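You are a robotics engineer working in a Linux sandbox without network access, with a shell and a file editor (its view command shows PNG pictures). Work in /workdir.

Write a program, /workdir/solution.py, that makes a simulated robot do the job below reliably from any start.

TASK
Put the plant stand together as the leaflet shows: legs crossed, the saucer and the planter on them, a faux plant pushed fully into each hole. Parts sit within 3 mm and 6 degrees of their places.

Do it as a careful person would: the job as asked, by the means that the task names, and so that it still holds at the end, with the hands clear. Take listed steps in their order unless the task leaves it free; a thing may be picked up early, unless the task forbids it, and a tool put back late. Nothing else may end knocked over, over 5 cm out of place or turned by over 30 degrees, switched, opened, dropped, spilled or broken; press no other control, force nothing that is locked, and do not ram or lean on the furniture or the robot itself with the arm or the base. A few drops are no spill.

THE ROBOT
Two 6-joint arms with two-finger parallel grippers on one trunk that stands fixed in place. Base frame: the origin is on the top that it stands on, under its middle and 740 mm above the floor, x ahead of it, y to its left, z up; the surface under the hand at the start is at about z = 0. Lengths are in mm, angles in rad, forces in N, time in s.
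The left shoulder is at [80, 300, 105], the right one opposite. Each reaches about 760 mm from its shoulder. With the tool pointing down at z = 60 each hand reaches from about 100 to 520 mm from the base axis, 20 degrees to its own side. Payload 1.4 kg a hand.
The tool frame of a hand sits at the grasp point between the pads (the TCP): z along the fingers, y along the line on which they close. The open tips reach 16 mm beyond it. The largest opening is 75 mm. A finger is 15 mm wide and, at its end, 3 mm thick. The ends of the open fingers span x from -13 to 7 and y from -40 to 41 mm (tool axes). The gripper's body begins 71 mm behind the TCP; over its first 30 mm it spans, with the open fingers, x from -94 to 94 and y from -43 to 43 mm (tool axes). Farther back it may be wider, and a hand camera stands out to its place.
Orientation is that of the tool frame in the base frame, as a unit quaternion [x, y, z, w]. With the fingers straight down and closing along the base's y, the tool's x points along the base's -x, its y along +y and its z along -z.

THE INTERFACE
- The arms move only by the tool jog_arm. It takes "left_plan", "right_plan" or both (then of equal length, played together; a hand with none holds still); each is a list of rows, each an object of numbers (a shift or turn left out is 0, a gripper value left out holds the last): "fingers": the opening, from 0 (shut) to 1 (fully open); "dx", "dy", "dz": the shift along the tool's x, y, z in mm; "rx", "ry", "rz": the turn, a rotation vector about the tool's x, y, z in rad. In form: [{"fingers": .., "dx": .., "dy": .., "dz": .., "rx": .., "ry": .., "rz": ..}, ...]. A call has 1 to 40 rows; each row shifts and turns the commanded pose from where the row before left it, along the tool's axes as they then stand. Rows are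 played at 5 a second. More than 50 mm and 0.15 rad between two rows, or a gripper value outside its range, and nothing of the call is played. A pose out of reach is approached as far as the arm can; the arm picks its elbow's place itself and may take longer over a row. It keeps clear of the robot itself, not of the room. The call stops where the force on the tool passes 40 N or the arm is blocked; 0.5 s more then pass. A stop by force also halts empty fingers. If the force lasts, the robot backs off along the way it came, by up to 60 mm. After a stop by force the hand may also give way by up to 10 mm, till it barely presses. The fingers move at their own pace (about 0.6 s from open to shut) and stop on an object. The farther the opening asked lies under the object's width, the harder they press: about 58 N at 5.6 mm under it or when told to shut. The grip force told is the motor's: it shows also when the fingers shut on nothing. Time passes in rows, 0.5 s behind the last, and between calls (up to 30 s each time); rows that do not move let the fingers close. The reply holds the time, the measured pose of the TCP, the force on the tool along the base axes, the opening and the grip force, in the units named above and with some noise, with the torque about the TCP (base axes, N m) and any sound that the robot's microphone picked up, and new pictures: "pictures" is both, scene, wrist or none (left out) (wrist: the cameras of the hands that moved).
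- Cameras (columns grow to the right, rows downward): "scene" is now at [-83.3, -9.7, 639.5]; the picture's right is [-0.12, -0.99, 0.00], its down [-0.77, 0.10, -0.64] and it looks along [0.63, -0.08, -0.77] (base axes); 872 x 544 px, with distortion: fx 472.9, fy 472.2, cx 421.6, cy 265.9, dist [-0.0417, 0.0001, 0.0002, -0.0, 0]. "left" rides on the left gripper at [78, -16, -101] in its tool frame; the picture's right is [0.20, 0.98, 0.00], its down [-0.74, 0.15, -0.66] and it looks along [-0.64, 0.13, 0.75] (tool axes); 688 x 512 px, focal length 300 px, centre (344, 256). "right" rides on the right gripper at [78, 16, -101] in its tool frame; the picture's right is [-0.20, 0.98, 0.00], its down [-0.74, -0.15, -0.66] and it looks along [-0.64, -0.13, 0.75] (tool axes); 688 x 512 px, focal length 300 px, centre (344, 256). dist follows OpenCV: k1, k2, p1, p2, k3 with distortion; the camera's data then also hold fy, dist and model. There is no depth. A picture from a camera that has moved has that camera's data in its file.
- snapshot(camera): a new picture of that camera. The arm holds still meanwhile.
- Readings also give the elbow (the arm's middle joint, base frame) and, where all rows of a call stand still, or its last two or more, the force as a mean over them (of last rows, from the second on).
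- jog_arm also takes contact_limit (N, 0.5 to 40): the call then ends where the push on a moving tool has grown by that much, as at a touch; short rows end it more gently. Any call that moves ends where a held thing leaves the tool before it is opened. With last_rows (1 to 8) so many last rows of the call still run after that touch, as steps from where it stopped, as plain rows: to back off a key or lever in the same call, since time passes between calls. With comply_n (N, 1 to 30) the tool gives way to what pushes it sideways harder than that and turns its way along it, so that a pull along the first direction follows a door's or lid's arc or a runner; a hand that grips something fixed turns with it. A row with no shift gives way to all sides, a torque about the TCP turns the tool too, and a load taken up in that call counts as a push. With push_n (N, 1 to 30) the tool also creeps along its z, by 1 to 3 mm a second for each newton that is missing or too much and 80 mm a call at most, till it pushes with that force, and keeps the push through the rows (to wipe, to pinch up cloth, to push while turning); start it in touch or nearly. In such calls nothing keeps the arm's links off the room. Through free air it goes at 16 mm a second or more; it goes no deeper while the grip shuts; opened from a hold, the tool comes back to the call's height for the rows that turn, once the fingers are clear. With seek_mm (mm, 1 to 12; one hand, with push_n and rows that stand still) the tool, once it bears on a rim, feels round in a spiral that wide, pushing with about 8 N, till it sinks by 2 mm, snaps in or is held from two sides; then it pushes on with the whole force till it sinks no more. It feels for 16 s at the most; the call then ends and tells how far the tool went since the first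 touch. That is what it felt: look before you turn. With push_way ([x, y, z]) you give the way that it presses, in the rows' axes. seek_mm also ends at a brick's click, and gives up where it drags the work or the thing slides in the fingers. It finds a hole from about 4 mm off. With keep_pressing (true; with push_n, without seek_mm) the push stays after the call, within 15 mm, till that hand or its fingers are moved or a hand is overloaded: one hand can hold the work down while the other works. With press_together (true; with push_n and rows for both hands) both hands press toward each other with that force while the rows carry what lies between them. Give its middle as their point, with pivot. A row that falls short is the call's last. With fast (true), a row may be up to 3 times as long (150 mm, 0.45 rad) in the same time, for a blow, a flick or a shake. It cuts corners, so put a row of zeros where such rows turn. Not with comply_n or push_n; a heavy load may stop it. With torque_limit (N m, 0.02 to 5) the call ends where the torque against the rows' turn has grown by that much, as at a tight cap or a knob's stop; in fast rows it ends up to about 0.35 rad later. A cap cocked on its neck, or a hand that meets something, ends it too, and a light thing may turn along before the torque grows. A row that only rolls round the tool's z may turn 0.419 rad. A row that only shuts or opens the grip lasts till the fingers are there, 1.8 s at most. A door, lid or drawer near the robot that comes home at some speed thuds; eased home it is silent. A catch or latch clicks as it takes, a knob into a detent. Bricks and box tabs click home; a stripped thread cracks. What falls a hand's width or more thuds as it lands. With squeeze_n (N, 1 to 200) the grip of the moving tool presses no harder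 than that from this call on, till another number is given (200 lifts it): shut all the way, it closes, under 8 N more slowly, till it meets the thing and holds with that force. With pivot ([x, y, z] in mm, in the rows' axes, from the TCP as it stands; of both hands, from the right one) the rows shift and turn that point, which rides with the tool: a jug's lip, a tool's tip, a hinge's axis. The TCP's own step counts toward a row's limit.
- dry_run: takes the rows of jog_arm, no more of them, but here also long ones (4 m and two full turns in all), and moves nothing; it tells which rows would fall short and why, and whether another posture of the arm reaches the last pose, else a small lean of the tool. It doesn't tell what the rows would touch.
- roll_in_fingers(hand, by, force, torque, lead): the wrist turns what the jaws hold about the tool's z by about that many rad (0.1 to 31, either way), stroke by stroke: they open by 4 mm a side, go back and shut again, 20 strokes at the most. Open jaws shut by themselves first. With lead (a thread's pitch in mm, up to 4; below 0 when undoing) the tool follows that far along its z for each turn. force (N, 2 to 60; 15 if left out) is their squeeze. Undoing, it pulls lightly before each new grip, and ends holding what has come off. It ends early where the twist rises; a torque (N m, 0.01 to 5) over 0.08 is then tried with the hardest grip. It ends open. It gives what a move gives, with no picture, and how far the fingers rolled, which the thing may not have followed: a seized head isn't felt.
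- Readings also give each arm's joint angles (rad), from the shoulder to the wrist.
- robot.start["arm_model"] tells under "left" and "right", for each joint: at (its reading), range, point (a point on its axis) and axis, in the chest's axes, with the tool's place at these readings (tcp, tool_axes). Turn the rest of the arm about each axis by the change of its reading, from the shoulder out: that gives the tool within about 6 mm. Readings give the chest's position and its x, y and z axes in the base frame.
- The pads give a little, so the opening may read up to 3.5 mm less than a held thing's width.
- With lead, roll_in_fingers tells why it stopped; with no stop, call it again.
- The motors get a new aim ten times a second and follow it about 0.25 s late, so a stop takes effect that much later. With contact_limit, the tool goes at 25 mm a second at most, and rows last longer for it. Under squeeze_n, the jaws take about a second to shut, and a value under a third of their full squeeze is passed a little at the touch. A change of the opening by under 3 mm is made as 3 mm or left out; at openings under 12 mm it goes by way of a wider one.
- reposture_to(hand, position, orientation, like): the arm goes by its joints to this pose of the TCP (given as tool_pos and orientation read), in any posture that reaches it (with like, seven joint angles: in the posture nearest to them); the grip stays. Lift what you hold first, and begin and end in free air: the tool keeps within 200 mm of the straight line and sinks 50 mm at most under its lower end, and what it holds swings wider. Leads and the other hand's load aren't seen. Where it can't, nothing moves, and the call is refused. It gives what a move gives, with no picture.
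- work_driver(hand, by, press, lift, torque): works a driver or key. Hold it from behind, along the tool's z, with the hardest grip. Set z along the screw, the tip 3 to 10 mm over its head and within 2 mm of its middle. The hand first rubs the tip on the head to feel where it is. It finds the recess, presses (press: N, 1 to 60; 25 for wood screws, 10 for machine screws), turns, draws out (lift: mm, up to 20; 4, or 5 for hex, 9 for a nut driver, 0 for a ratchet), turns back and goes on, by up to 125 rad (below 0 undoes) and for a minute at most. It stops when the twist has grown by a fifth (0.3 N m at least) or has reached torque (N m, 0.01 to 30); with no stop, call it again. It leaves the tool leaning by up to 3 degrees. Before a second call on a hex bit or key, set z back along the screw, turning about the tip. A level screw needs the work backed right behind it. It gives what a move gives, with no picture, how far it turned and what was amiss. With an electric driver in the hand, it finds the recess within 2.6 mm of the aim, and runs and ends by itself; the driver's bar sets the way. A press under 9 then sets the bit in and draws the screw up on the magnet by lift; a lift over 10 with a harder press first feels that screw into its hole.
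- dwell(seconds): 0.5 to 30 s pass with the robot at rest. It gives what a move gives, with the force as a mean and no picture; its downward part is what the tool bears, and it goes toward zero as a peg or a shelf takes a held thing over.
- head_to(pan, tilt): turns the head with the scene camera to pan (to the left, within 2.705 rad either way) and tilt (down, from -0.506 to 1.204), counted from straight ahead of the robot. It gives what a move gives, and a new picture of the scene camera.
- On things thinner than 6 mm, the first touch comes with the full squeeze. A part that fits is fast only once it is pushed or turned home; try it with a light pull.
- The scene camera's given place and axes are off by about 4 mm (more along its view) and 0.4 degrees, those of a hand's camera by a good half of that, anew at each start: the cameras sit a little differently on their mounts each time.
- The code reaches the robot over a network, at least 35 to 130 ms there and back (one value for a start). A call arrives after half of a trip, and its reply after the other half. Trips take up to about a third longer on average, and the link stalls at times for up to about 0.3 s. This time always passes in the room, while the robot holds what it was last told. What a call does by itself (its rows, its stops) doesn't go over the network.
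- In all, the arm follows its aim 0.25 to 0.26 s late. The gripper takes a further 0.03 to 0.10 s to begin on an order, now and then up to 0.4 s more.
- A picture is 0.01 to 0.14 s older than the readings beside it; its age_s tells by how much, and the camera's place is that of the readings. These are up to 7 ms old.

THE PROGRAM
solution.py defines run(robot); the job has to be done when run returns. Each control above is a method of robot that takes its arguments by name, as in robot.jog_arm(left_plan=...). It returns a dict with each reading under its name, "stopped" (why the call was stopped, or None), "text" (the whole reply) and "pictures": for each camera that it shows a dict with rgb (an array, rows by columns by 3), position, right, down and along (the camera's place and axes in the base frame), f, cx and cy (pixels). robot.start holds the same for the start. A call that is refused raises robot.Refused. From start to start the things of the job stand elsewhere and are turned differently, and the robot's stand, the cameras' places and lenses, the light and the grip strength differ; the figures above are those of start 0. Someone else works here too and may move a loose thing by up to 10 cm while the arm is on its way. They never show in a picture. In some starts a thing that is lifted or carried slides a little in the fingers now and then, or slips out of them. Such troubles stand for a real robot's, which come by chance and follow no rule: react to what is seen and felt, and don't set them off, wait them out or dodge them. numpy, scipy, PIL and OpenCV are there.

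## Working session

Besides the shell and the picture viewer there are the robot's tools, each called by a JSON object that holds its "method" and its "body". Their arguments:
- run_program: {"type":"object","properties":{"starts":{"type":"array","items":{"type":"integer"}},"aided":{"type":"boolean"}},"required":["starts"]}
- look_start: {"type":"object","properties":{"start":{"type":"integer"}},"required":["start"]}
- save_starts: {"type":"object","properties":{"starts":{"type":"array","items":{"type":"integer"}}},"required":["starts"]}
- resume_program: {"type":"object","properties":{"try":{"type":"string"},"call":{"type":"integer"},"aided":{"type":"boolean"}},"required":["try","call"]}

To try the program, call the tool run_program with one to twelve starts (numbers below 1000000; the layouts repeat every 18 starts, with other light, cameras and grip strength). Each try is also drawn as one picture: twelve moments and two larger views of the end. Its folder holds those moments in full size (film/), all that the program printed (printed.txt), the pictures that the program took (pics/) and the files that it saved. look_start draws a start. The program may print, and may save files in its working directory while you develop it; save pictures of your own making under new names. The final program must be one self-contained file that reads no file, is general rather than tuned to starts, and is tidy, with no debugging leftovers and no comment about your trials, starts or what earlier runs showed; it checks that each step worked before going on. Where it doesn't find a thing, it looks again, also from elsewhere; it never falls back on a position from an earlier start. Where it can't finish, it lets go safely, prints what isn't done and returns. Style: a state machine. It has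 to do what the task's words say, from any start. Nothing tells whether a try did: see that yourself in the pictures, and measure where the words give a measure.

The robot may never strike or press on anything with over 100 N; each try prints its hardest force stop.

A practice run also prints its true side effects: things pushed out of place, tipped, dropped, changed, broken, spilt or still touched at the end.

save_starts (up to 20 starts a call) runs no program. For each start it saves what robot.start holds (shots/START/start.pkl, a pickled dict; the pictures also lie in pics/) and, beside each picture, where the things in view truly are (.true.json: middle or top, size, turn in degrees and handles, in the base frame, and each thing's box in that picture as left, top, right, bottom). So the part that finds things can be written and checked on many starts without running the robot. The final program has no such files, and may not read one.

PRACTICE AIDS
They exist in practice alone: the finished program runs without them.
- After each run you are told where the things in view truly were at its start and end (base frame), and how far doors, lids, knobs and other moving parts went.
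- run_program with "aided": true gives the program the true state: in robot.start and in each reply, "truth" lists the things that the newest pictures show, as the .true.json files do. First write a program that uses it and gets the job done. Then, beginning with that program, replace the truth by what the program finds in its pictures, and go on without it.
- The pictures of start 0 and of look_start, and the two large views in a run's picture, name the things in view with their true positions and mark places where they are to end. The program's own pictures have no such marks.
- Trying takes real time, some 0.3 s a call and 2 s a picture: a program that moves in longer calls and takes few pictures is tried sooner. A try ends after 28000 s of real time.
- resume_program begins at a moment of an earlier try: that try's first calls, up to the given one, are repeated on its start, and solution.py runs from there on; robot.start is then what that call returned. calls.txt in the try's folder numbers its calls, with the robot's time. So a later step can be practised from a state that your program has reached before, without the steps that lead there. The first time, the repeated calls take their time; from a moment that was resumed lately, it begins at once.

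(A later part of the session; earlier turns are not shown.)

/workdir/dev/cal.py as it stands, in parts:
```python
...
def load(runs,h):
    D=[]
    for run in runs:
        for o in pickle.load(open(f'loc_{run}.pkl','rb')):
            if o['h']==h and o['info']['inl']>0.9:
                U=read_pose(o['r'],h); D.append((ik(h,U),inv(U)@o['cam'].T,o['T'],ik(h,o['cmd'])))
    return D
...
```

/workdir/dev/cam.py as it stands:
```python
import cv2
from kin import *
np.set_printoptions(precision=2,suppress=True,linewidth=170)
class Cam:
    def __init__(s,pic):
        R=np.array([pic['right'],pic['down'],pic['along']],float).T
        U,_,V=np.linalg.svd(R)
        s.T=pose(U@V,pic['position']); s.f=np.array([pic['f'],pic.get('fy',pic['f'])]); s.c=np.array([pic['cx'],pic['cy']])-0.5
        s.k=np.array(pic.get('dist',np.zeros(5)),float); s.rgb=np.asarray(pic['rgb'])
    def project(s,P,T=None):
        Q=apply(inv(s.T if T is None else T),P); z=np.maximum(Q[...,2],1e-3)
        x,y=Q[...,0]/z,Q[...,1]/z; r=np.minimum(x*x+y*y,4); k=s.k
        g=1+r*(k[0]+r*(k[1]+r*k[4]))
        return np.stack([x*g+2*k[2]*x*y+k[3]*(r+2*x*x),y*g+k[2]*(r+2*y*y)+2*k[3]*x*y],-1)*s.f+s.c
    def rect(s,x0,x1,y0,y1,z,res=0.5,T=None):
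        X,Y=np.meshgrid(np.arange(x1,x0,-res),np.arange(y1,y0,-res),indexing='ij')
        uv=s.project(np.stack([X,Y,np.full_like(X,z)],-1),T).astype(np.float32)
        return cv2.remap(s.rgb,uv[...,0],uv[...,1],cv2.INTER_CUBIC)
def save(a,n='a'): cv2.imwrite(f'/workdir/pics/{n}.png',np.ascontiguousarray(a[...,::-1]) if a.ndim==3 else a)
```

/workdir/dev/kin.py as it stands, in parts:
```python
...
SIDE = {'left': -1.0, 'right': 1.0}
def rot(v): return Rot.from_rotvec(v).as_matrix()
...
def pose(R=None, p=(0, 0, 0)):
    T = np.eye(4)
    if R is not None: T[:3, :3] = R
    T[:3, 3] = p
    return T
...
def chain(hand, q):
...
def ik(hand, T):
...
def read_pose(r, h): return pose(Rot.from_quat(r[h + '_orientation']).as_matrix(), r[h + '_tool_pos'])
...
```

View /workdir/pics/a.png

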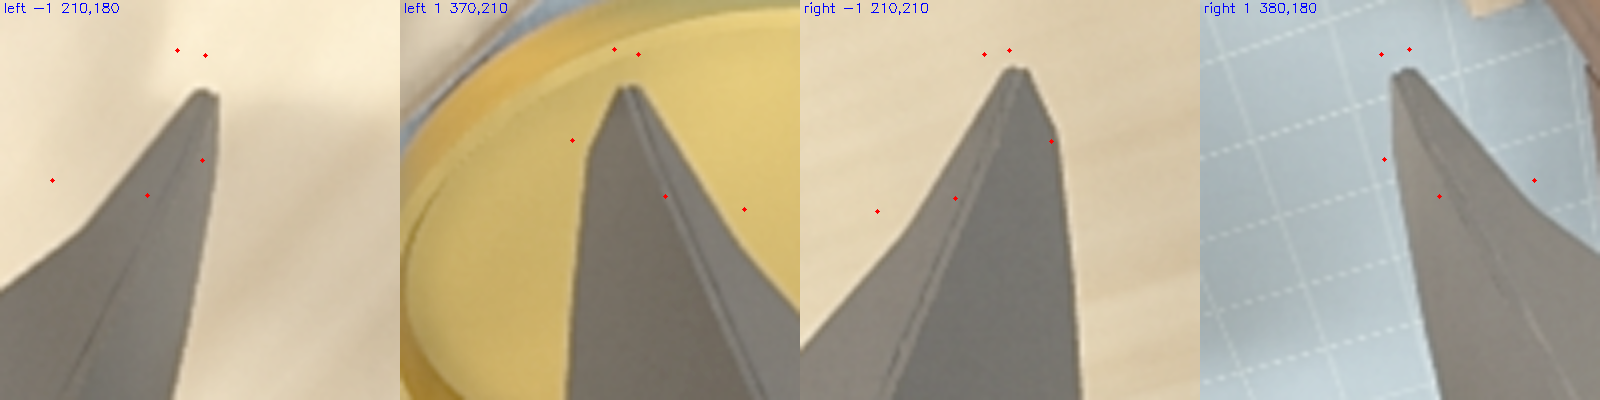

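```bash
cd /workdir/dev; cat > fing.py <<'EOF'
from cam import *
import pickle,glob
from scipy.optimize import least_squares
from scipy.ndimage import map_coordinates
MOUNT={h:pose(np.array([[-0.203*s,-0.7388,-0.6427],[0.9792,-0.1532*s,-0.1333*s],[0,-0.6563,0.7545]]),[78.2,16.2*s,-100.3]) for h,s in SIDE.items()}
for h in SIDE:
    U,_,V=np.linalg.svd(MOUNT[h][:3,:3]); MOUNT[h][:3,:3]=U@V
# silhouette polyline per finger (|y| given): back edge, tip back, tip front inner, tip front outer, kink, base outer
P0=np.array([[-33,37.5,-16],[-10,37.5,16],[3,37.5,16],[3,39.5,16],[4,45,-14],[5,62,-45.]])
def samples(P,s):
    X=[];D=[]
    for a,b,n in ((0,1,14),(1,2,4),(2,3,2),(3,4,14),(4,5,14)):
        t=(np.arange(n)+.5)/n; t=.08+.84*t
        X.append(P[a]+t[:,None]*(P[b]-P[a])); D.append(np.tile(P[b]-P[a],(n,1)))
    return np.vstack(X)*[1,s,1],np.vstack(D)*[1,s,1]
def geo(c,M,P):
    U=[];N=[]
    for s in (-1,1):
        X,D=samples(P,s); u=c.project(X,M); t=c.project(X+D*.01,M)-u; t/=np.linalg.norm(t,axis=1,keepdims=True)
        U.append(u);N.append(t[:,::-1]*[1,-1]*s)
    return np.vstack(U),np.vstack(N)
def search(g,u,n,w):
    t=np.arange(-w,w+.1,.5); p=u[:,None]+t[:,None]*n[:,None]
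    v=map_coordinates(g,[p[...,1],p[...,0]],order=1); d=v[:,2:]-v[:,:-2]
    k=np.clip(np.argmax(d,1),1,d.shape[1]-2); i=np.arange(len(k)); a,b,cc=d[i,k-1],d[i,k],d[i,k+1]
    o=t[k+1]+.5*np.clip(.5*(a-cc)/np.minimum(a-2*b+cc,-1e-6),-1,1)
    return u+o[:,None]*n,b>8
D=[]
for f in sorted(glob.glob('../shots/*/start.pkl')):
    S=pickle.load(open(f,'rb'))
    for h in SIDE:
        c=Cam(S['pictures'][h]); D.append([h,c,cv2.GaussianBlur(c.rgb.astype(np.float32).mean(2),(0,0),.7),np.zeros(6),f])
def mount(h,x): return pose(rot(x[:3])@MOUNT[h][:3,:3],MOUNT[h][:3,3]+x[3:])
P=P0.copy()
u,n=geo(D[0][1],MOUNT['left'],P); print(u[25],n[25],u[25+48],n[25+48])
for it,w in enumerate((14,10,6,4,3,2.5,2.5)):
    obs=[]
    for d in D:
        h,c,g,x,_=d
        u,n=geo(c,mount(h,x),P); e,ok=search(g,u,n,w)
        f=lambda x:np.r_[((geo(c,mount(h,x),P)[0]-e)*n).sum(1)*ok,x[:3]/0.004*.3,x[3:]/2.5*.3]
        d[3]=least_squares(f,x,loss='cauchy',f_scale=max(.4,w/5),x_scale='jac').x; obs.append((e,n,ok))
    def Pof(y):
        Q=P0.copy(); Q[0,0]+=y[0];Q[1,0]+=y[1];Q[1,2]+=y[2];Q[2:4,0]+=y[3];Q[2:4,2]+=y[4];Q[3,1]+=y[5];Q[4,1:]+=y[6:8];Q[5,1]+=y[8];Q[:3,1]+=y[9];Q[4,0]+=y[10];Q[5,0]+=y[11]; return Q
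    m=np.mean([d[3] for d in D],0)*[0,1,0,1,0,1]
    for d in D: d[3]=d[3]-m
    if it==0:y=np.zeros(12)
    f=lambda y:np.concatenate([((geo(d[1],mount(d[0],d[3]),Pof(y))[0]-e)*n).sum(1)*ok for d,(e,n,ok) in zip(D,obs)]+[y*.3])
    r=least_squares(f,y,loss='cauchy',f_scale=max(.4,w/5)); y=r.x; P=Pof(y)
    print(w,np.median(np.abs(r.fun)),m)
print(P)
for h in SIDE:
    X=np.array([d[3] for d in D if d[0]==h]); print(h,'mean',np.degrees(X[:,:3].mean(0)),X[:,3:].mean(0),'std',np.degrees(X[:,:3].std(0)),X[:,3:].std(0))
for d in D:
    if '/11/' in d[4] or '/7/' in d[4]: print(d[4],d[0],np.degrees(d[3][:3]),d[3][3:])
ims=[]
for d in D[:4]:
    a=cv2.resize(d[1].rgb[170:370,90:600],None,fx=1.7,fy=1.7)
    for u in geo(d[1],mount(d[0],d[3]),P)[0]: cv2.circle(a,(int((u[0]-90+.5)*1.7),int((u[1]-170+.5)*1.7)),1,(255,0,0),-1)
    ims.append(a)
save(np.vstack([np.hstack(ims[:2]),np.hstack(ims[2:])]))
EOF
python3 fing.py
```

```text
[245.63 214.32] [-0.75 -0.66] [436.28 246.29] [ 0.84 -0.55]
14 0.26758484129837257 [ 0.   -0.07 -0.    3.05  0.    7.02]
10 0.12172004355982172 [ 0.    0.01  0.   -0.57  0.   -0.63]
6 0.09780537188598423 [ 0.   -0.   -0.    0.02  0.    0.01]
4 0.08869518535714536 [ 0.   -0.   -0.    0.03  0.   -0.03]
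3 0.08663630516586368 [ 0.   -0.    0.    0.03  0.   -0.03]
2.5 0.08322306308083854 [ 0.   -0.   -0.    0.02  0.   -0.01]
2.5 0.08404281731314754 [ 0.   -0.    0.    0.01  0.   -0.  ]
[[-29.93  37.43 -16.  ]
 [ -5.8   37.43  15.39]
 [  6.26  37.43  15.01]
 [  6.26  40.09  15.01]
 [  6.71  44.57 -12.28]
 [  6.77  58.22 -45.  ]]
left mean [-0.03 -0.01 -0.05] [0.1  0.01 0.43] std [0.13 0.13 0.1 ] [1.99 1.04 2.02]
right mean [0.06 0.01 0.05] [-0.1   0.6  -0.43] std [0.14 0.11 0.12] [1.73 1.55 2.15]
../shots/11/start.pkl left [ 0.15 -0.07 -0.07] [ 2.15 -0.05 -4.94]
../shots/11/start.pkl right [-0.11  0.15  0.21] [0.18 2.46 0.66]
../shots/7/start.pkl left [-0.05  0.34 -0.06] [ 2.09 -1.31 -0.12]
../shots/7/start.pkl right [ 0.05 -0.04  0.08] [ 1.17 -0.91 -0.34]
```

View /workdir/pics/a.png

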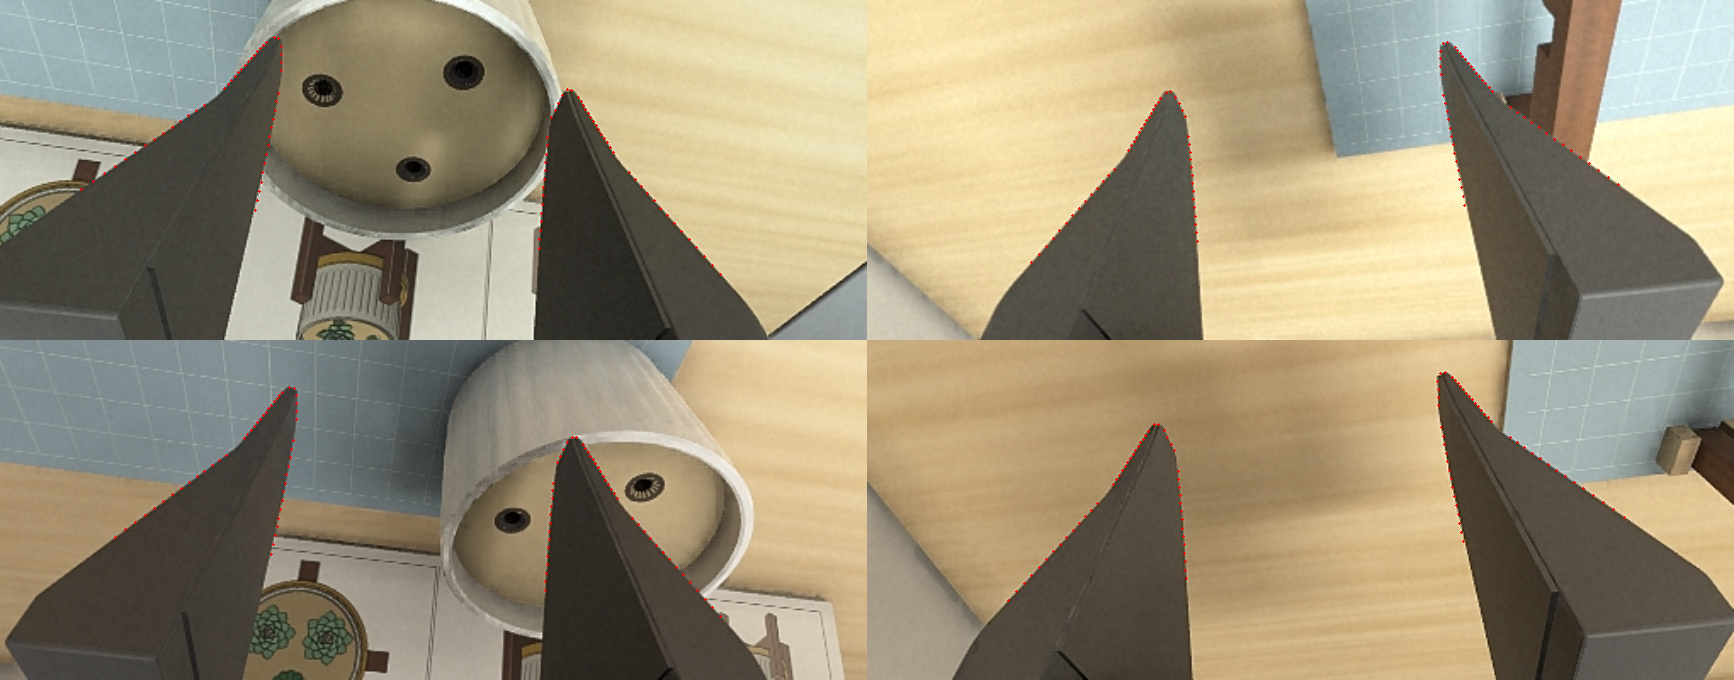

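```bash
cd /workdir/dev; cat > col.py <<'EOF'
from cam import *
import pickle,glob,json
def lc(rgb):
    L=np.log(cv2.GaussianBlur(rgb.astype(np.float32),(0,0),.8)+3); return np.stack([L[...,0]-L[...,1],L[...,2]-L[...,1],L[...,1]],-1)
def samp(c,L,P):
    u=np.round(c.project(np.array(P,float))).astype(int); k=(u[:,0]>=0)&(u[:,0]<L.shape[1])&(u[:,1]>=0)&(u[:,1]<L.shape[0])
    return np.median(L[u[k,1],u[k,0]],0)
rng=np.random.default_rng(0); O={}
for s in list(range(18))+[18,19,22,23,26,28,36,40]:
    S=pickle.load(open(f'../shots/{s}/start.pkl','rb')); c=Cam(S['pictures']['scene']); L=lc(c.rgb)
    T={t['name']:np.array(t['centre']) for t in json.load(open(f'../shots/{s}/pics/000_scene.true.json'))['things']}
    b=T['planter project board']*[1,1,0]
    mat=samp(c,L,b+np.c_[rng.uniform(-140,140,500),rng.uniform(-200,280,500),np.full(500,6)])
    j=lambda r,n=60:rng.uniform(-r,r,(n,3))
    d=dict(mat=mat,table=samp(c,L,b+np.c_[rng.uniform(-280,-170,500),rng.uniform(-200,200,500),np.zeros(500)])-mat,
      wood=samp(c,L,b+[-8,40,58]+j(4))-mat,cactus=samp(c,L,T['faux cactus']+j(4))-mat,succ=samp(c,L,T['faux succulent']+[0,0,12]+j(10))-mat,saucer=samp(c,L,T['gilt saucer']+j(20)*[1,1,0])-mat,
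      planter=samp(c,L,T['white planter']+[-45,-25,-5]+j(6))-mat,bar=samp(c,L,b+[-88,-160,30]+j(4))-mat)
    for k,v in d.items(): O.setdefault(k,[]).append(v)
for k,v in O.items(): print(k,*[np.percentile(np.array(v)[:,i],[0,10,50,90,100]) for i in range(3)])
# stiffness
from cal import grav
for run in ('005_start11','005_start29','006_start11','008_start7'):
  L=pickle.load(open(f'../runs/{run}/log.pkl','rb'))
  for h in SIDE:
    E=[];Tq=[]
    for l in L:
        if l['h']==h:
            r=l['r']; q=ik(h,read_pose(r,h)); T,P,A=chain(h,q)
            tau=np.array([np.cross(A[j],T[:3,3]-P[j])@r[h+'_contact_force']/1000+A[j]@r[h+'_wrist_torque'] for j in range(6)])
            E.append(ik(h,l['cmd'])-q);Tq.append(tau)
    E=np.array(E);Tq=np.array(Tq)
    F=[np.polyfit(E[:,j],Tq[:,j],1) for j in range(6)]
    print(run,h,'kp',np.array([f[0] for f in F]),'res',np.degrees([np.std(np.polyval(f,E[:,j])-Tq[:,j])/abs(f[0]) for j,f in enumerate(F)]),'off',np.degrees([f[1]/f[0] for f in F]))
    print('     lo',np.degrees(np.percentile(E,15,axis=0)),'hi',np.degrees(np.percentile(E,85,axis=0)))
EOF
python3 col.py
```

```text
mat [-0.17 -0.13 -0.08 -0.05 -0.03] [-0.04 -0.02  0.02  0.05  0.07] [4.68 4.9  5.05 5.14 5.15]
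table [0.14 0.17 0.2  0.22 0.25] [-0.29 -0.27 -0.25 -0.22 -0.2 ] [0.14 0.24 0.3  0.44 0.49]
wood [0.1  0.33 0.43 0.45 0.48] [-0.41 -0.38 -0.35 -0.23 -0.05] [-1.01 -0.94 -0.87 -0.74 -0.29]
cactus [-0.4  -0.38 -0.33 -0.3  -0.28] [-0.51 -0.5  -0.44 -0.43 -0.41] [-0.6  -0.52 -0.37 -0.1  -0.01]
succ [-0.1  -0.09 -0.06 -0.02  0.07] [-0.36 -0.31 -0.24 -0.22 -0.12] [-0.39 -0.33 -0.17  0.03  0.1 ]
saucer [0.11 0.16 0.23 0.28 0.33] [-0.87 -0.85 -0.73 -0.56 -0.28] [-0.06  0.12  0.32  0.46  0.52]
planter [0.04 0.09 0.11 0.13 0.42] [-0.35 -0.11 -0.09 -0.07 -0.02] [-0.81 -0.1   0.02  0.15  0.43]
bar [-0.04  0.15  0.2   0.22  0.25] [-0.28 -0.26 -0.23 -0.16  0.05] [-0.24  0.17  0.25  0.33  0.48]
005_start11 left kp [ -26.82   36.21 -102.18  -16.39   -0.6    -9.74] res [ 1.04  0.74  0.58  5.09 22.19  0.98] off [ 0.57  0.21  0.01 -0.74  3.25  0.16]
     lo [-0.61 -1.02 -1.23 -1.18 -0.96 -0.85] hi [0.23 1.02 0.93 1.12 0.97 1.24]
005_start11 right kp [-44.71  37.84 -99.2    0.02   4.77  -8.21] res [   0.51    0.73    0.28 3344.16    2.97    1.27] off [ -0.25   0.25   0.04 880.32   0.31   0.06]
     lo [-0.37 -1.01 -1.57 -1.19 -1.14 -0.89] hi [0.67 1.05 1.03 1.29 1.14 0.72]
005_start29 left kp [ -33.5    35.48 -105.02   -2.94    2.38   -8.98] res [ 0.57  0.86  0.34 27.79  4.64  1.13] off [ 0.3   0.1   0.06 -5.46 -0.6   0.24]
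     lo [-0.49 -0.97 -1.47 -1.34 -1.16 -0.94] hi [0.41 1.2  1.   1.16 0.84 1.07]
005_start29 right kp [-47.61  43.02 -91.71   1.24   6.41  -7.34] res [ 0.51  0.68  0.47 62.43  2.4   1.33] off [-0.22  0.19  0.03 17.63 -0.   -0.05]
     lo [-0.42 -0.85 -1.57 -1.53 -1.11 -0.79] hi [0.68 1.05 1.15 1.2  1.23 0.75]
006_start11 left kp [-24.74  32.51 -87.35  23.15   3.16  -7.18] res [0.58 1.88 0.91 3.26 2.95 0.78] off [-0.03  0.2  -0.15  0.21  0.8   0.06]
     lo [-0.51 -1.04 -1.36 -1.4  -1.02 -0.88] hi [0.3  0.81 1.09 2.5  1.2  0.96]
006_start11 right kp [-0.23 -0.06 -0.05  0.92  1.76 -0.16] res [ 117.05 1073.83 2685.32   90.61    8.24   82.29] off [ -24.59 -301.42 -576.67   22.53    0.53  -17.94]
     lo [ -0.76  -1.51  -2.34 -10.17  -1.46  -0.69] hi [19.76  1.85  3.83  1.96  1.44  3.41]
008_start7 left kp [  1.18  10.13 -72.72   9.89   1.02 -10.02] res [30.33  3.82  0.75  6.45  4.99  0.63] off [-5.92  1.04  0.2  -0.56 -0.07 -0.  ]
     lo [-0.36 -1.06 -1.37 -2.01 -0.86 -0.93] hi [-0.07  0.84  1.01  1.64  0.9   0.19]
008_start7 right kp [-16.1   11.55 -99.35  11.62   3.1   -5.7 ] res [1.82 3.8  0.61 6.22 3.74 1.61] off [ 0.82  0.17  0.06  0.87  0.61 -0.9 ]
     lo [-0.54 -1.05 -1.09 -1.67 -0.99 -0.55] hi [0.43 0.88 0.87 0.83 1.01 1.12]
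```

```bash
cd /workdir; ls -la; ls dev runs shots; wc -l dev/*.py; cat dev/kin.py
```

```text
total 36
drwxr-xr-x  7 agent agent 4096 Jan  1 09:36 .
drwxr-xr-x 22 root  root  4096 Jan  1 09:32 ..
drwxr-xr-x  2 agent agent 4096 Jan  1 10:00 dev
drwxr-xr-x  2 agent agent 4096 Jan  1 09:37 pics
drwxr-xr-x  9 agent agent 4096 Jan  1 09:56 runs
drwxr-xr-x 28 agent agent 4096 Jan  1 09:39 shots
-rw-r--r--  1 agent agent 5755 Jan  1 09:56 solution.py
drwxr-xr-x  3 agent agent 4096 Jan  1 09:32 start0
dev:
cal.py
cal2.py
cam.py
cams11.pkl
col.py
devbase.py
e1.py
e2.py
e3.py
e4.py
fake.py
fing.py
fixloc.py
grid.py
kin.py
loc_005_start11.pkl
loc_005_start29.pkl
loc_006_start11.pkl
p2.py
p3.py
p4.py
plane.py
sheet.py

runs:
002_start1
003_start0
005_start11
005_start29
006_start11
007_start1
008_start7

shots:
0
1
10
11
12
13
14
15
16
17
18
19
2
22
23
26
28
3
36
4
40
5
6
7
8
9
   35 dev/cal.py
   20 dev/cal2.py
   19 dev/cam.py
   34 dev/col.py
   22 dev/devbase.py
   24 dev/e1.py
   32 dev/e2.py
   20 dev/e3.py
   21 dev/e4.py
   10 dev/fake.py
   61 dev/fing.py
   27 dev/fixloc.py
   86 dev/grid.py
   70 dev/kin.py
   14 dev/p2.py
   12 dev/p3.py
   25 dev/p4.py
   21 dev/plane.py
   15 dev/sheet.py
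  568 total
import numpy as np
from scipy.spatial.transform import Rotation as Rot

DOWN = np.diag([-1.0, 1.0, -1.0])
SIDE = {'left': -1.0, 'right': 1.0}
def rot(v): return Rot.from_rotvec(v).as_matrix()
def rotvec(R): return Rot.from_matrix(R).as_rotvec()
def Rx(a): c, s = np.cos(a), np.sin(a); return np.array([[1, 0, 0], [0, c, -s], [0, s, c]])
def Ry(a): c, s = np.cos(a), np.sin(a); return np.array([[c, 0, s], [0, 1, 0], [-s, 0, c]])
def Rz(a): c, s = np.cos(a), np.sin(a); return np.array([[c, -s, 0], [s, c, 0], [0, 0, 1]])
def pose(R=None, p=(0, 0, 0)):
    T = np.eye(4)
    if R is not None: T[:3, :3] = R
    T[:3, 3] = p
    return T
def inv(T): return pose(T[:3, :3].T, -T[:3, :3].T @ T[:3, 3])
def apply(T, P): return np.asarray(P) @ T[:3, :3].T + T[:3, 3]
def wrap(a): return (a + np.pi) % (2 * np.pi) - np.pi

# joints: yaw, shoulder, elbow, wrist pitch, wrist yaw, roll (all zero: upper arm upright, tool down)
LOW = np.array([-2.55, -1.535, -1.535, -3.106, -1.535, -2.059])
HIGH = np.array([2.55, 2.059, 1.483, -0.035, 1.535, 2.059])
def joints(hand, a):
    s = SIDE[hand]
    return np.array([s * a[0], a[1], a[3] - np.pi / 2, a[4] - np.pi / 2, -s * (a[5] - np.pi / 2), -s * a[6]])
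def chain(hand, q):
    base = np.array([60.0, -300.0 * SIDE[hand], 105.0])
    Z = Rz(q[0])
    sh = base + Z @ [20.0, 0, 0]
    el = sh + Z @ Ry(q[1]) @ [0, 0, 264.0]
    wr = el + Z @ Ry(q[1] + q[2]) @ [245.0, 0, 60.0]
    R4 = Z @ Ry(q[1] + q[2] + q[3])
    W = wr + R4 @ [0, 0, -74.0]
    R = R4 @ Rx(q[4]) @ Rz(q[5]) @ DOWN
    pts = np.array([base, sh, el, wr, W, W])
    axes = np.array([[0, 0, 1.0], Z[:, 1], Z[:, 1], Z[:, 1], R4[:, 0], -R[:, 2]])
    return pose(R, W + R @ [44.0, 0, 166.3]), pts, axes
def fk(hand, q): return chain(hand, q)[0]
def ik(hand, T):
    R = T[:3, :3]
    W = T[:3, 3] - R @ [44.0, 0, 166.3] - [60.0, -300.0 * SIDE[hand], 105.0]
    yaw = np.arctan2(W[1], W[0])
    M = Rz(-yaw) @ R @ DOWN
    wy = np.arcsin(np.clip(-M[1, 2], -1, 1))
    pitch = np.arctan2(M[0, 2], M[2, 2])
    roll = np.arctan2(M[1, 0], M[1, 1])
    r = np.hypot(W[0], W[1]) - 20 + 74 * np.sin(pitch)
    z = W[2] + 74 * np.cos(pitch)
    d = np.hypot(r, z); f = np.hypot(245, 60)
    c = (264 ** 2 + d * d - f * f) / (2 * 264 * d)
    if abs(c) > 1: return None
    sh = np.arctan2(r, z) - np.arccos(c)
    fore = np.arctan2(60, 245) - np.arctan2(z - 264 * np.cos(sh), r - 264 * np.sin(sh))
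    return np.array([yaw, sh, fore - sh, wrap(pitch - fore + np.pi / 2) - np.pi / 2, wy, roll])
def margin(q):
    return -9 if q is None else min((q - LOW).min(), (HIGH - q).min())
def read_pose(r, h): return pose(Rot.from_quat(r[h + '_orientation']).as_matrix(), r[h + '_tool_pos'])
def tool(p, heading=0, lean=0, side=0, roll=0):
    return pose(Rz(heading) @ Ry(-lean) @ Rx(side) @ Rz(roll) @ DOWN, p)
def rows_along(T, path):
    rows = []
    for U in path:
        D = inv(T) @ U
        rows.append(dict(zip(('dx', 'dy', 'dz', 'rx', 'ry', 'rz'), map(float, np.r_[D[:3, 3], rotvec(D[:3, :3])]))))
        T = U
    return rows
def line(A, B, step=30, ang=0.1):
    rv = rotvec(A[:3, :3].T @ B[:3, :3]); d = B[:3, 3] - A[:3, 3]
    n = int(max(1, np.ceil(np.linalg.norm(d) / step), np.ceil(np.linalg.norm(rv) / ang)))
    return [pose(A[:3, :3] @ rot(rv * t), A[:3, 3] + d * t) for t in np.arange(1, n + 1) / n]
```

```bash
cd /workdir; cat dev/devbase.py; cat dev/cam.py; cat dev/grid.py; cat dev/fake.py
```

```text
import pickle, os
np.set_printoptions(precision=2,suppress=True,linewidth=170)
class Dev:
    def __init__(s,robot):
        s.robot=robot; s.r=robot.start; s.cmd={h:read_pose(s.r,h) for h in SIDE}; s.log=[]
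    def play(s,h,path,pics='none',still=0,**k):
        for U in path:
            assert margin(ik(h,U))>0.0,(U,ik(h,U))
        rows=rows_along(s.cmd[h],path)+[{}]*still
        while rows:
            s.r=s.robot.jog_arm(**{h+'_plan':rows[:40]},pictures=pics if len(rows)<=40 else 'none',**k); rows=rows[40:]
        s.cmd[h]=path[-1]
        M=read_pose(s.r,h)
        print(h,'cmd',s.cmd[h][:3,3],'err',M[:3,3]-s.cmd[h][:3,3],np.degrees(rotvec(M[:3,:3]@s.cmd[h][:3,:3].T)),s.r['stopped'],s.r[h+'_contact_force'],s.r['clock'],'REACH' if 'reach' in s.r['text'] else '')
        s.log.append(dict(h=h,cmd=s.cmd[h],r=s.r))
    def go(s,h,T,pics='none',**k): s.play(h,line(s.cmd[h],T),pics,**k)
    def gq(s,h,T,pics='none',**k):
        a,b=ik(h,s.cmd[h]),ik(h,T)
        n=int(np.ceil(np.abs(a-b).sum()/0.1))+1
        n=max(2,min(n,int(np.ceil(np.linalg.norm(a-b)/0.06))+1))
        s.play(h,[fk(h,a+(b-a)*t) for t in np.arange(1,n+1)/n],pics,**k)
    def save(s): pickle.dump(s.log,open('log.pkl','wb'))
import cv2
from kin import *
np.set_printoptions(precision=2,suppress=True,linewidth=170)
class Cam:
    def __init__(s,pic):
        R=np.array([pic['right'],pic['down'],pic['along']],float).T
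        U,_,V=np.linalg.svd(R)
        s.T=pose(U@V,pic['position']); s.f=np.array([pic['f'],pic.get('fy',pic['f'])]); s.c=np.array([pic['cx'],pic['cy']])-0.5
        s.k=np.array(pic.get('dist',np.zeros(5)),float); s.rgb=np.asarray(pic['rgb'])
    def project(s,P,T=None):
        Q=apply(inv(s.T if T is None else T),P); z=np.maximum(Q[...,2],1e-3)
        x,y=Q[...,0]/z,Q[...,1]/z; r=np.minimum(x*x+y*y,4); k=s.k
        g=1+r*(k[0]+r*(k[1]+r*k[4]))
        return np.stack([x*g+2*k[2]*x*y+k[3]*(r+2*x*x),y*g+k[2]*(r+2*y*y)+2*k[3]*x*y],-1)*s.f+s.c
    def rect(s,x0,x1,y0,y1,z,res=0.5,T=None):
        X,Y=np.meshgrid(np.arange(x1,x0,-res),np.arange(y1,y0,-res),indexing='ij')
        uv=s.project(np.stack([X,Y,np.full_like(X,z)],-1),T).astype(np.float32)
        return cv2.remap(s.rgb,uv[...,0],uv[...,1],cv2.INTER_CUBIC)
def save(a,n='a'): cv2.imwrite(f'/workdir/pics/{n}.png',np.ascontiguousarray(a[...,::-1]) if a.ndim==3 else a)
from cam import *
def chroma(rgb,s=1.5):
    L=np.log(cv2.GaussianBlur(rgb.astype(np.float32),(0,0),s)+4)
    return np.stack([L[...,2]-L[...,0],L[...,1]-(L[...,0]+L[...,2])/2],-1)
def rays(c,uv):
    p=(uv-c.c)/c.f; q=p.copy()
    for _ in range(6):
        r=(q**2).sum(-1,keepdims=True); x,y=q[...,:1],q[...,1:]; k=c.k
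        t=np.concatenate([2*k[2]*x*y+k[3]*(r+2*x*x),k[2]*(r+2*y*y)+2*k[3]*x*y],-1)
        q=(p-t)/(1+r*(k[0]+r*(k[1]+r*k[4])))
    return np.concatenate([q,np.ones_like(q[...,:1])],-1)
def ground(c,d,T,z):
    w=d@T[:3,:3].T; t=(z-T[2,3])/np.minimum(w[...,2],-1e-3)
    return T[:3,3]+w*t[...,None]
def ridges(c,T):
    """T: camera in mat frame"""
    H,W=c.rgb.shape[:2]
    ch=chroma(c.rgb)
    uv=np.stack(np.meshgrid(np.arange(W),np.arange(H)),-1).astype(float)
    d=rays(c,uv); P=ground(c,d,T,0)
    ins=(np.abs(P[...,0])<170)&(np.abs(P[...,1])<320)
    g=np.log(c.rgb.astype(np.float32)@np.float32([.4,.45,.15])+8)
    b=ch[...,0]
    ref=np.percentile(b[ins],85)
    m=ins&(b>ref-0.13)&(g>np.median(g[ins&(b>ref-0.05)])-0.7)
    m=cv2.erode(m.astype(np.uint8),np.ones((7,7)))>0
    s=cv2.GaussianBlur(g,(0,0),1.1)
    gx,gy=cv2.Sobel(s,cv2.CV_32F,1,0)/8,cv2.Sobel(s,cv2.CV_32F,0,1)/8
    xx,yy,xy=cv2.Sobel(s,cv2.CV_32F,2,0)/4,cv2.Sobel(s,cv2.CV_32F,0,2)/4,cv2.Sobel(s,cv2.CV_32F,1,1)/4
    lam=-(xx+yy)/2+np.sqrt((xx-yy)**2/4+xy**2)
    wt=np.clip(-(xx+yy),0,None)*m
    a=0.5*np.arctan2(cv2.GaussianBlur(-2*xy*wt,(0,0),2.5),cv2.GaussianBlur((yy-xx)*wt,(0,0),2.5))
    nx,ny=np.cos(a),np.sin(a)
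    cur=-(xx*nx*nx+2*xy*nx*ny+yy*ny*ny)
    t=(gx*nx+gy*ny)/np.maximum(cur,1e-6)
    noise=1.48*np.median(np.abs(xy[m]))*1.7
    k=m&(cur>max(2.5*noise,0.001))&(np.abs(t)<0.55)
    n=np.stack([nx[k],ny[k]],-1)
    return uv[k]+n*t[k][:,None],n,m
def locate(c,T,dbg=False):
    uv,n,m=ridges(c,T)
    d=rays(c,uv); d2=rays(c,uv+n[:,::-1]*[1,-1]); N=np.cross(d,d2); N/=np.linalg.norm(N,axis=1,keepdims=True)
    R=T[:3,:3].copy()
    for s in (0.15,0.1,0.06,0.04,0.03,0.03,0.02,0.02):
        Nw=N@R.T; ax=np.argmin(np.abs(Nw[:,:2]),1); e=Nw[np.arange(len(ax)),ax]
        J=np.cross(Nw,np.eye(3)[ax]); w=1/(1+(e/s)**2)**2
        R=rot(-np.linalg.solve(J.T@(J*w[:,None])+np.eye(3)*1e-1,J.T@(w*e)))@R
    good=np.abs(e)<0.12; d,ax,uv,n=d[good],1-ax[good],uv[good],n[good]
    T=pose(R,T[:3,3]); i=np.arange(len(ax))
    P=ground(c,d,T,0)-T[:3,3]; v=P[i,ax]
    w=np.exp(-((P[:,:2]-np.median(P[:,:2],0))**2).sum(1)/2/90**2)
    S=np.linspace(0.9,1.1,81)
    Z=np.array([(np.exp(2j*np.pi*S[:,None]*v[ax==a]/20)*w[ax==a]).sum(1) for a in (0,1)])
    b=np.argmax(np.abs(Z).sum(0))
    for a in (0,1):
        t=-np.angle(Z[a,b])*20/2/np.pi; T[a,3]+=(t-T[a,3]+10)%20-10
    T[2,3]*=S[b]
    P0=ground(c,d,T,0); dist=np.linalg.norm(P0[:,:2]-np.median(P0[:,:2],0),axis=1)
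    for it,(s,rad) in enumerate([(4,80),(3,120),(2,200),(1.5,400),(1,900),(0.7,900),(0.6,900),(0.6,900)]):
        P=ground(c,d,T,0); Q=P.copy(); Q[i,ax]=np.round(P[i,ax]/20)*20
        e=((c.project(Q,T)-uv)*n).sum(1)
        J=np.array([((c.project(Q,nudge(T,x))-uv)*n).sum(1)-e for x in np.eye(6)*[1e-4,1e-4,1e-4,.01,.01,.01]]).T/[1e-4,1e-4,1e-4,.01,.01,.01]
        w=1/(1+(e/s)**2)**2*(dist<rad)
        T=nudge(T,-np.linalg.solve(J.T@(J*w[:,None])+np.diag([1e3]*3+[.01]*3),J.T@(w*e)))
    # outline check for the cell
    best=[]
    mm=cv2.dilate(m.astype(np.uint8),np.ones((7,7)))
    ys,xs=np.nonzero(mm[::3,::3]); G=ground(c,rays(c,np.c_[xs,ys]*3.0),T,0)
    for sx in (-20,0,20):
        for sy in (-20,0,20):
            best.append((int(((np.abs(G[:,0]+sx)>153)|(np.abs(G[:,1]+sy)>303)).sum()),sx,sy))
    return T,dict(n=len(e),inl=float((np.abs(e)<1).mean()),med=float(np.median(np.abs(e))),cell=sorted(best,key=lambda b:(b[0],abs(b[1])+abs(b[2])))[0],c0=best[4][0])
def nudge(T,x): return pose(rot(x[:3])@T[:3,:3],T[:3,3]+x[3:])
if __name__=='__main__':
    import pickle,sys
    for run in sys.argv[1:]:
        L=pickle.load(open(f'../runs/{run}/log.pkl','rb')); M=pose(None,[368,3,6]); out=[]
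        for l in L:
            for h,p in l['r']['pictures'].items():
                c=Cam(p)
                try: T,info=locate(c,inv(M)@c.T)
                except Exception as ex: print(ex); continue
                T=M@T
                print(h[0],T[:3,3]-c.T[:3,3],np.degrees(rotvec(T[:3,:3]@c.T[:3,:3].T)),info['n'],round(info['inl'],2),round(info['med'],2),info['cell'],info['c0'])
                out.append(dict(h=h,T=T,info=info,cam=c,r=l['r'],cmd=l.get('cmd')))
        pickle.dump(out,open(f'loc_{run}.pkl','wb'))
import pickle,sys,importlib.util
class R:
    def __init__(s,n): s.start=pickle.load(open(f'/workdir/shots/{n}/start.pkl','rb'))
    def jog_arm(s,**k): return s.start
    def head_to(s,**k): return s.start
    def dwell(s,**k): return s.start
    def reposture_to(s,**k): return s.start
    def snapshot(s,**k): return s.start
sys.path.insert(0,'/workdir'); import solution,os
os.chdir('/tmp'); solution.run(R(int(sys.argv[1])))
```

View /workdir/start0/pics/000_scene.png

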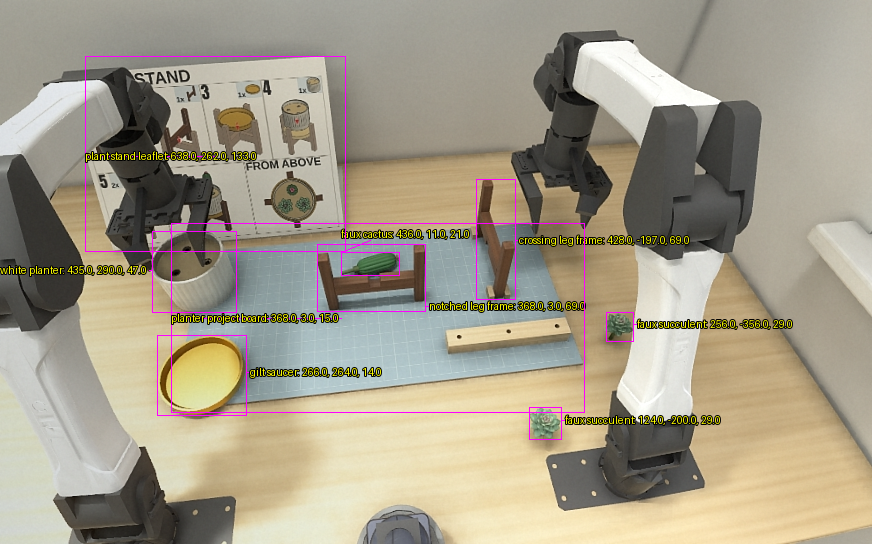

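```bash
cd /workdir; cat shots/0/pics/000_scene.true.json | head -c 2500; echo; python3 - <<'E'
import json,glob
for n in range(18):
    D={}
    for f in sorted(glob.glob(f'shots/{n}/pics/*.true.json')):
        j=json.load(open(f))
        L=j if isinstance(j,list) else j.get('things',j)
        for t in L:
            D[(t['name'],tuple(t.get('middle',t.get('top'))))]=t
    print(n)
    for k,t in sorted(D.items()):
        if 'leaflet' in k[0]: continue
        print('   ',k[0],k[1],{a:b for a,b in t.items() if a not in('name','middle','box','size')})
E
```

```text
{"time_s": 0.0, "things": [{"name": "crossing leg frame", "centre": [428.0, -197.0, 69.0], "size": [155.0, 16.0, 125.0], "yaw": 0.0, "tilt": 0, "foot_top_z": [6.0, 131.0], "box": [476, 179, 515, 299]}, {"name": "gilt saucer", "centre": [266.0, 264.0, 14.0], "size": [120.0, 120.0, 16.0], "yaw": 158.0, "tilt": 0, "foot_top_z": [6.0, 22.0], "box": [157, 335, 246, 415]}, {"name": "white planter", "centre": [435.0, 290.0, 47.0], "size": [110.0, 110.0, 82.0], "yaw": 170.0, "tilt": 0, "foot_top_z": [6.0, 88.0], "box": [152, 231, 236, 312]}, {"name": "faux cactus", "centre": [436.0, 11.0, 21.0], "size": [29.0, 29.0, 98.0], "yaw": 13.0, "tilt": 90, "foot_top_z": [6.0, 35.0], "box": [341, 252, 399, 275]}, {"name": "faux succulent", "centre": [256.0, -356.0, 29.0], "size": [43.0, 43.0, 57.0], "yaw": 55.0, "tilt": 0, "foot_top_z": [0.0, 57.0], "box": [606, 312, 633, 341]}, {"name": "faux succulent", "centre": [124.0, -200.0, 29.0], "size": [43.0, 43.0, 57.0], "yaw": 85.0, "tilt": 0, "foot_top_z": [0.0, 57.0], "box": [529, 407, 561, 439]}, {"name": "plant stand leaflet", "centre": [638.0, 262.0, 133.0], "size": [420.0, 193.0, 265.0], "yaw": -90.0, "tilt": 0, "foot_top_z": [0.0, 265.0], "box": [85, 56, 345, 251]}, {"name":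 "notched leg frame", "centre": [368.0, 3.0, 69.0], "size": [155.0, 16.0, 125.0], "yaw": -90.0, "tilt": 0, "foot_top_z": [6.0, 131.0], "box": [317, 244, 425, 311]}, {"name": "planter project board", "centre": [368.0, 3.0, 15.0], "size": [600.0, 300.0, 30.0], "yaw": -90.0, "tilt": 0, "foot_top_z": [0.0, 30.0], "box": [171, 223, 584, 412]}]}Traceback (most recent call last):
  File "<stdin>", line 8, in <module>
TypeError: 'NoneType' object is not iterable
```

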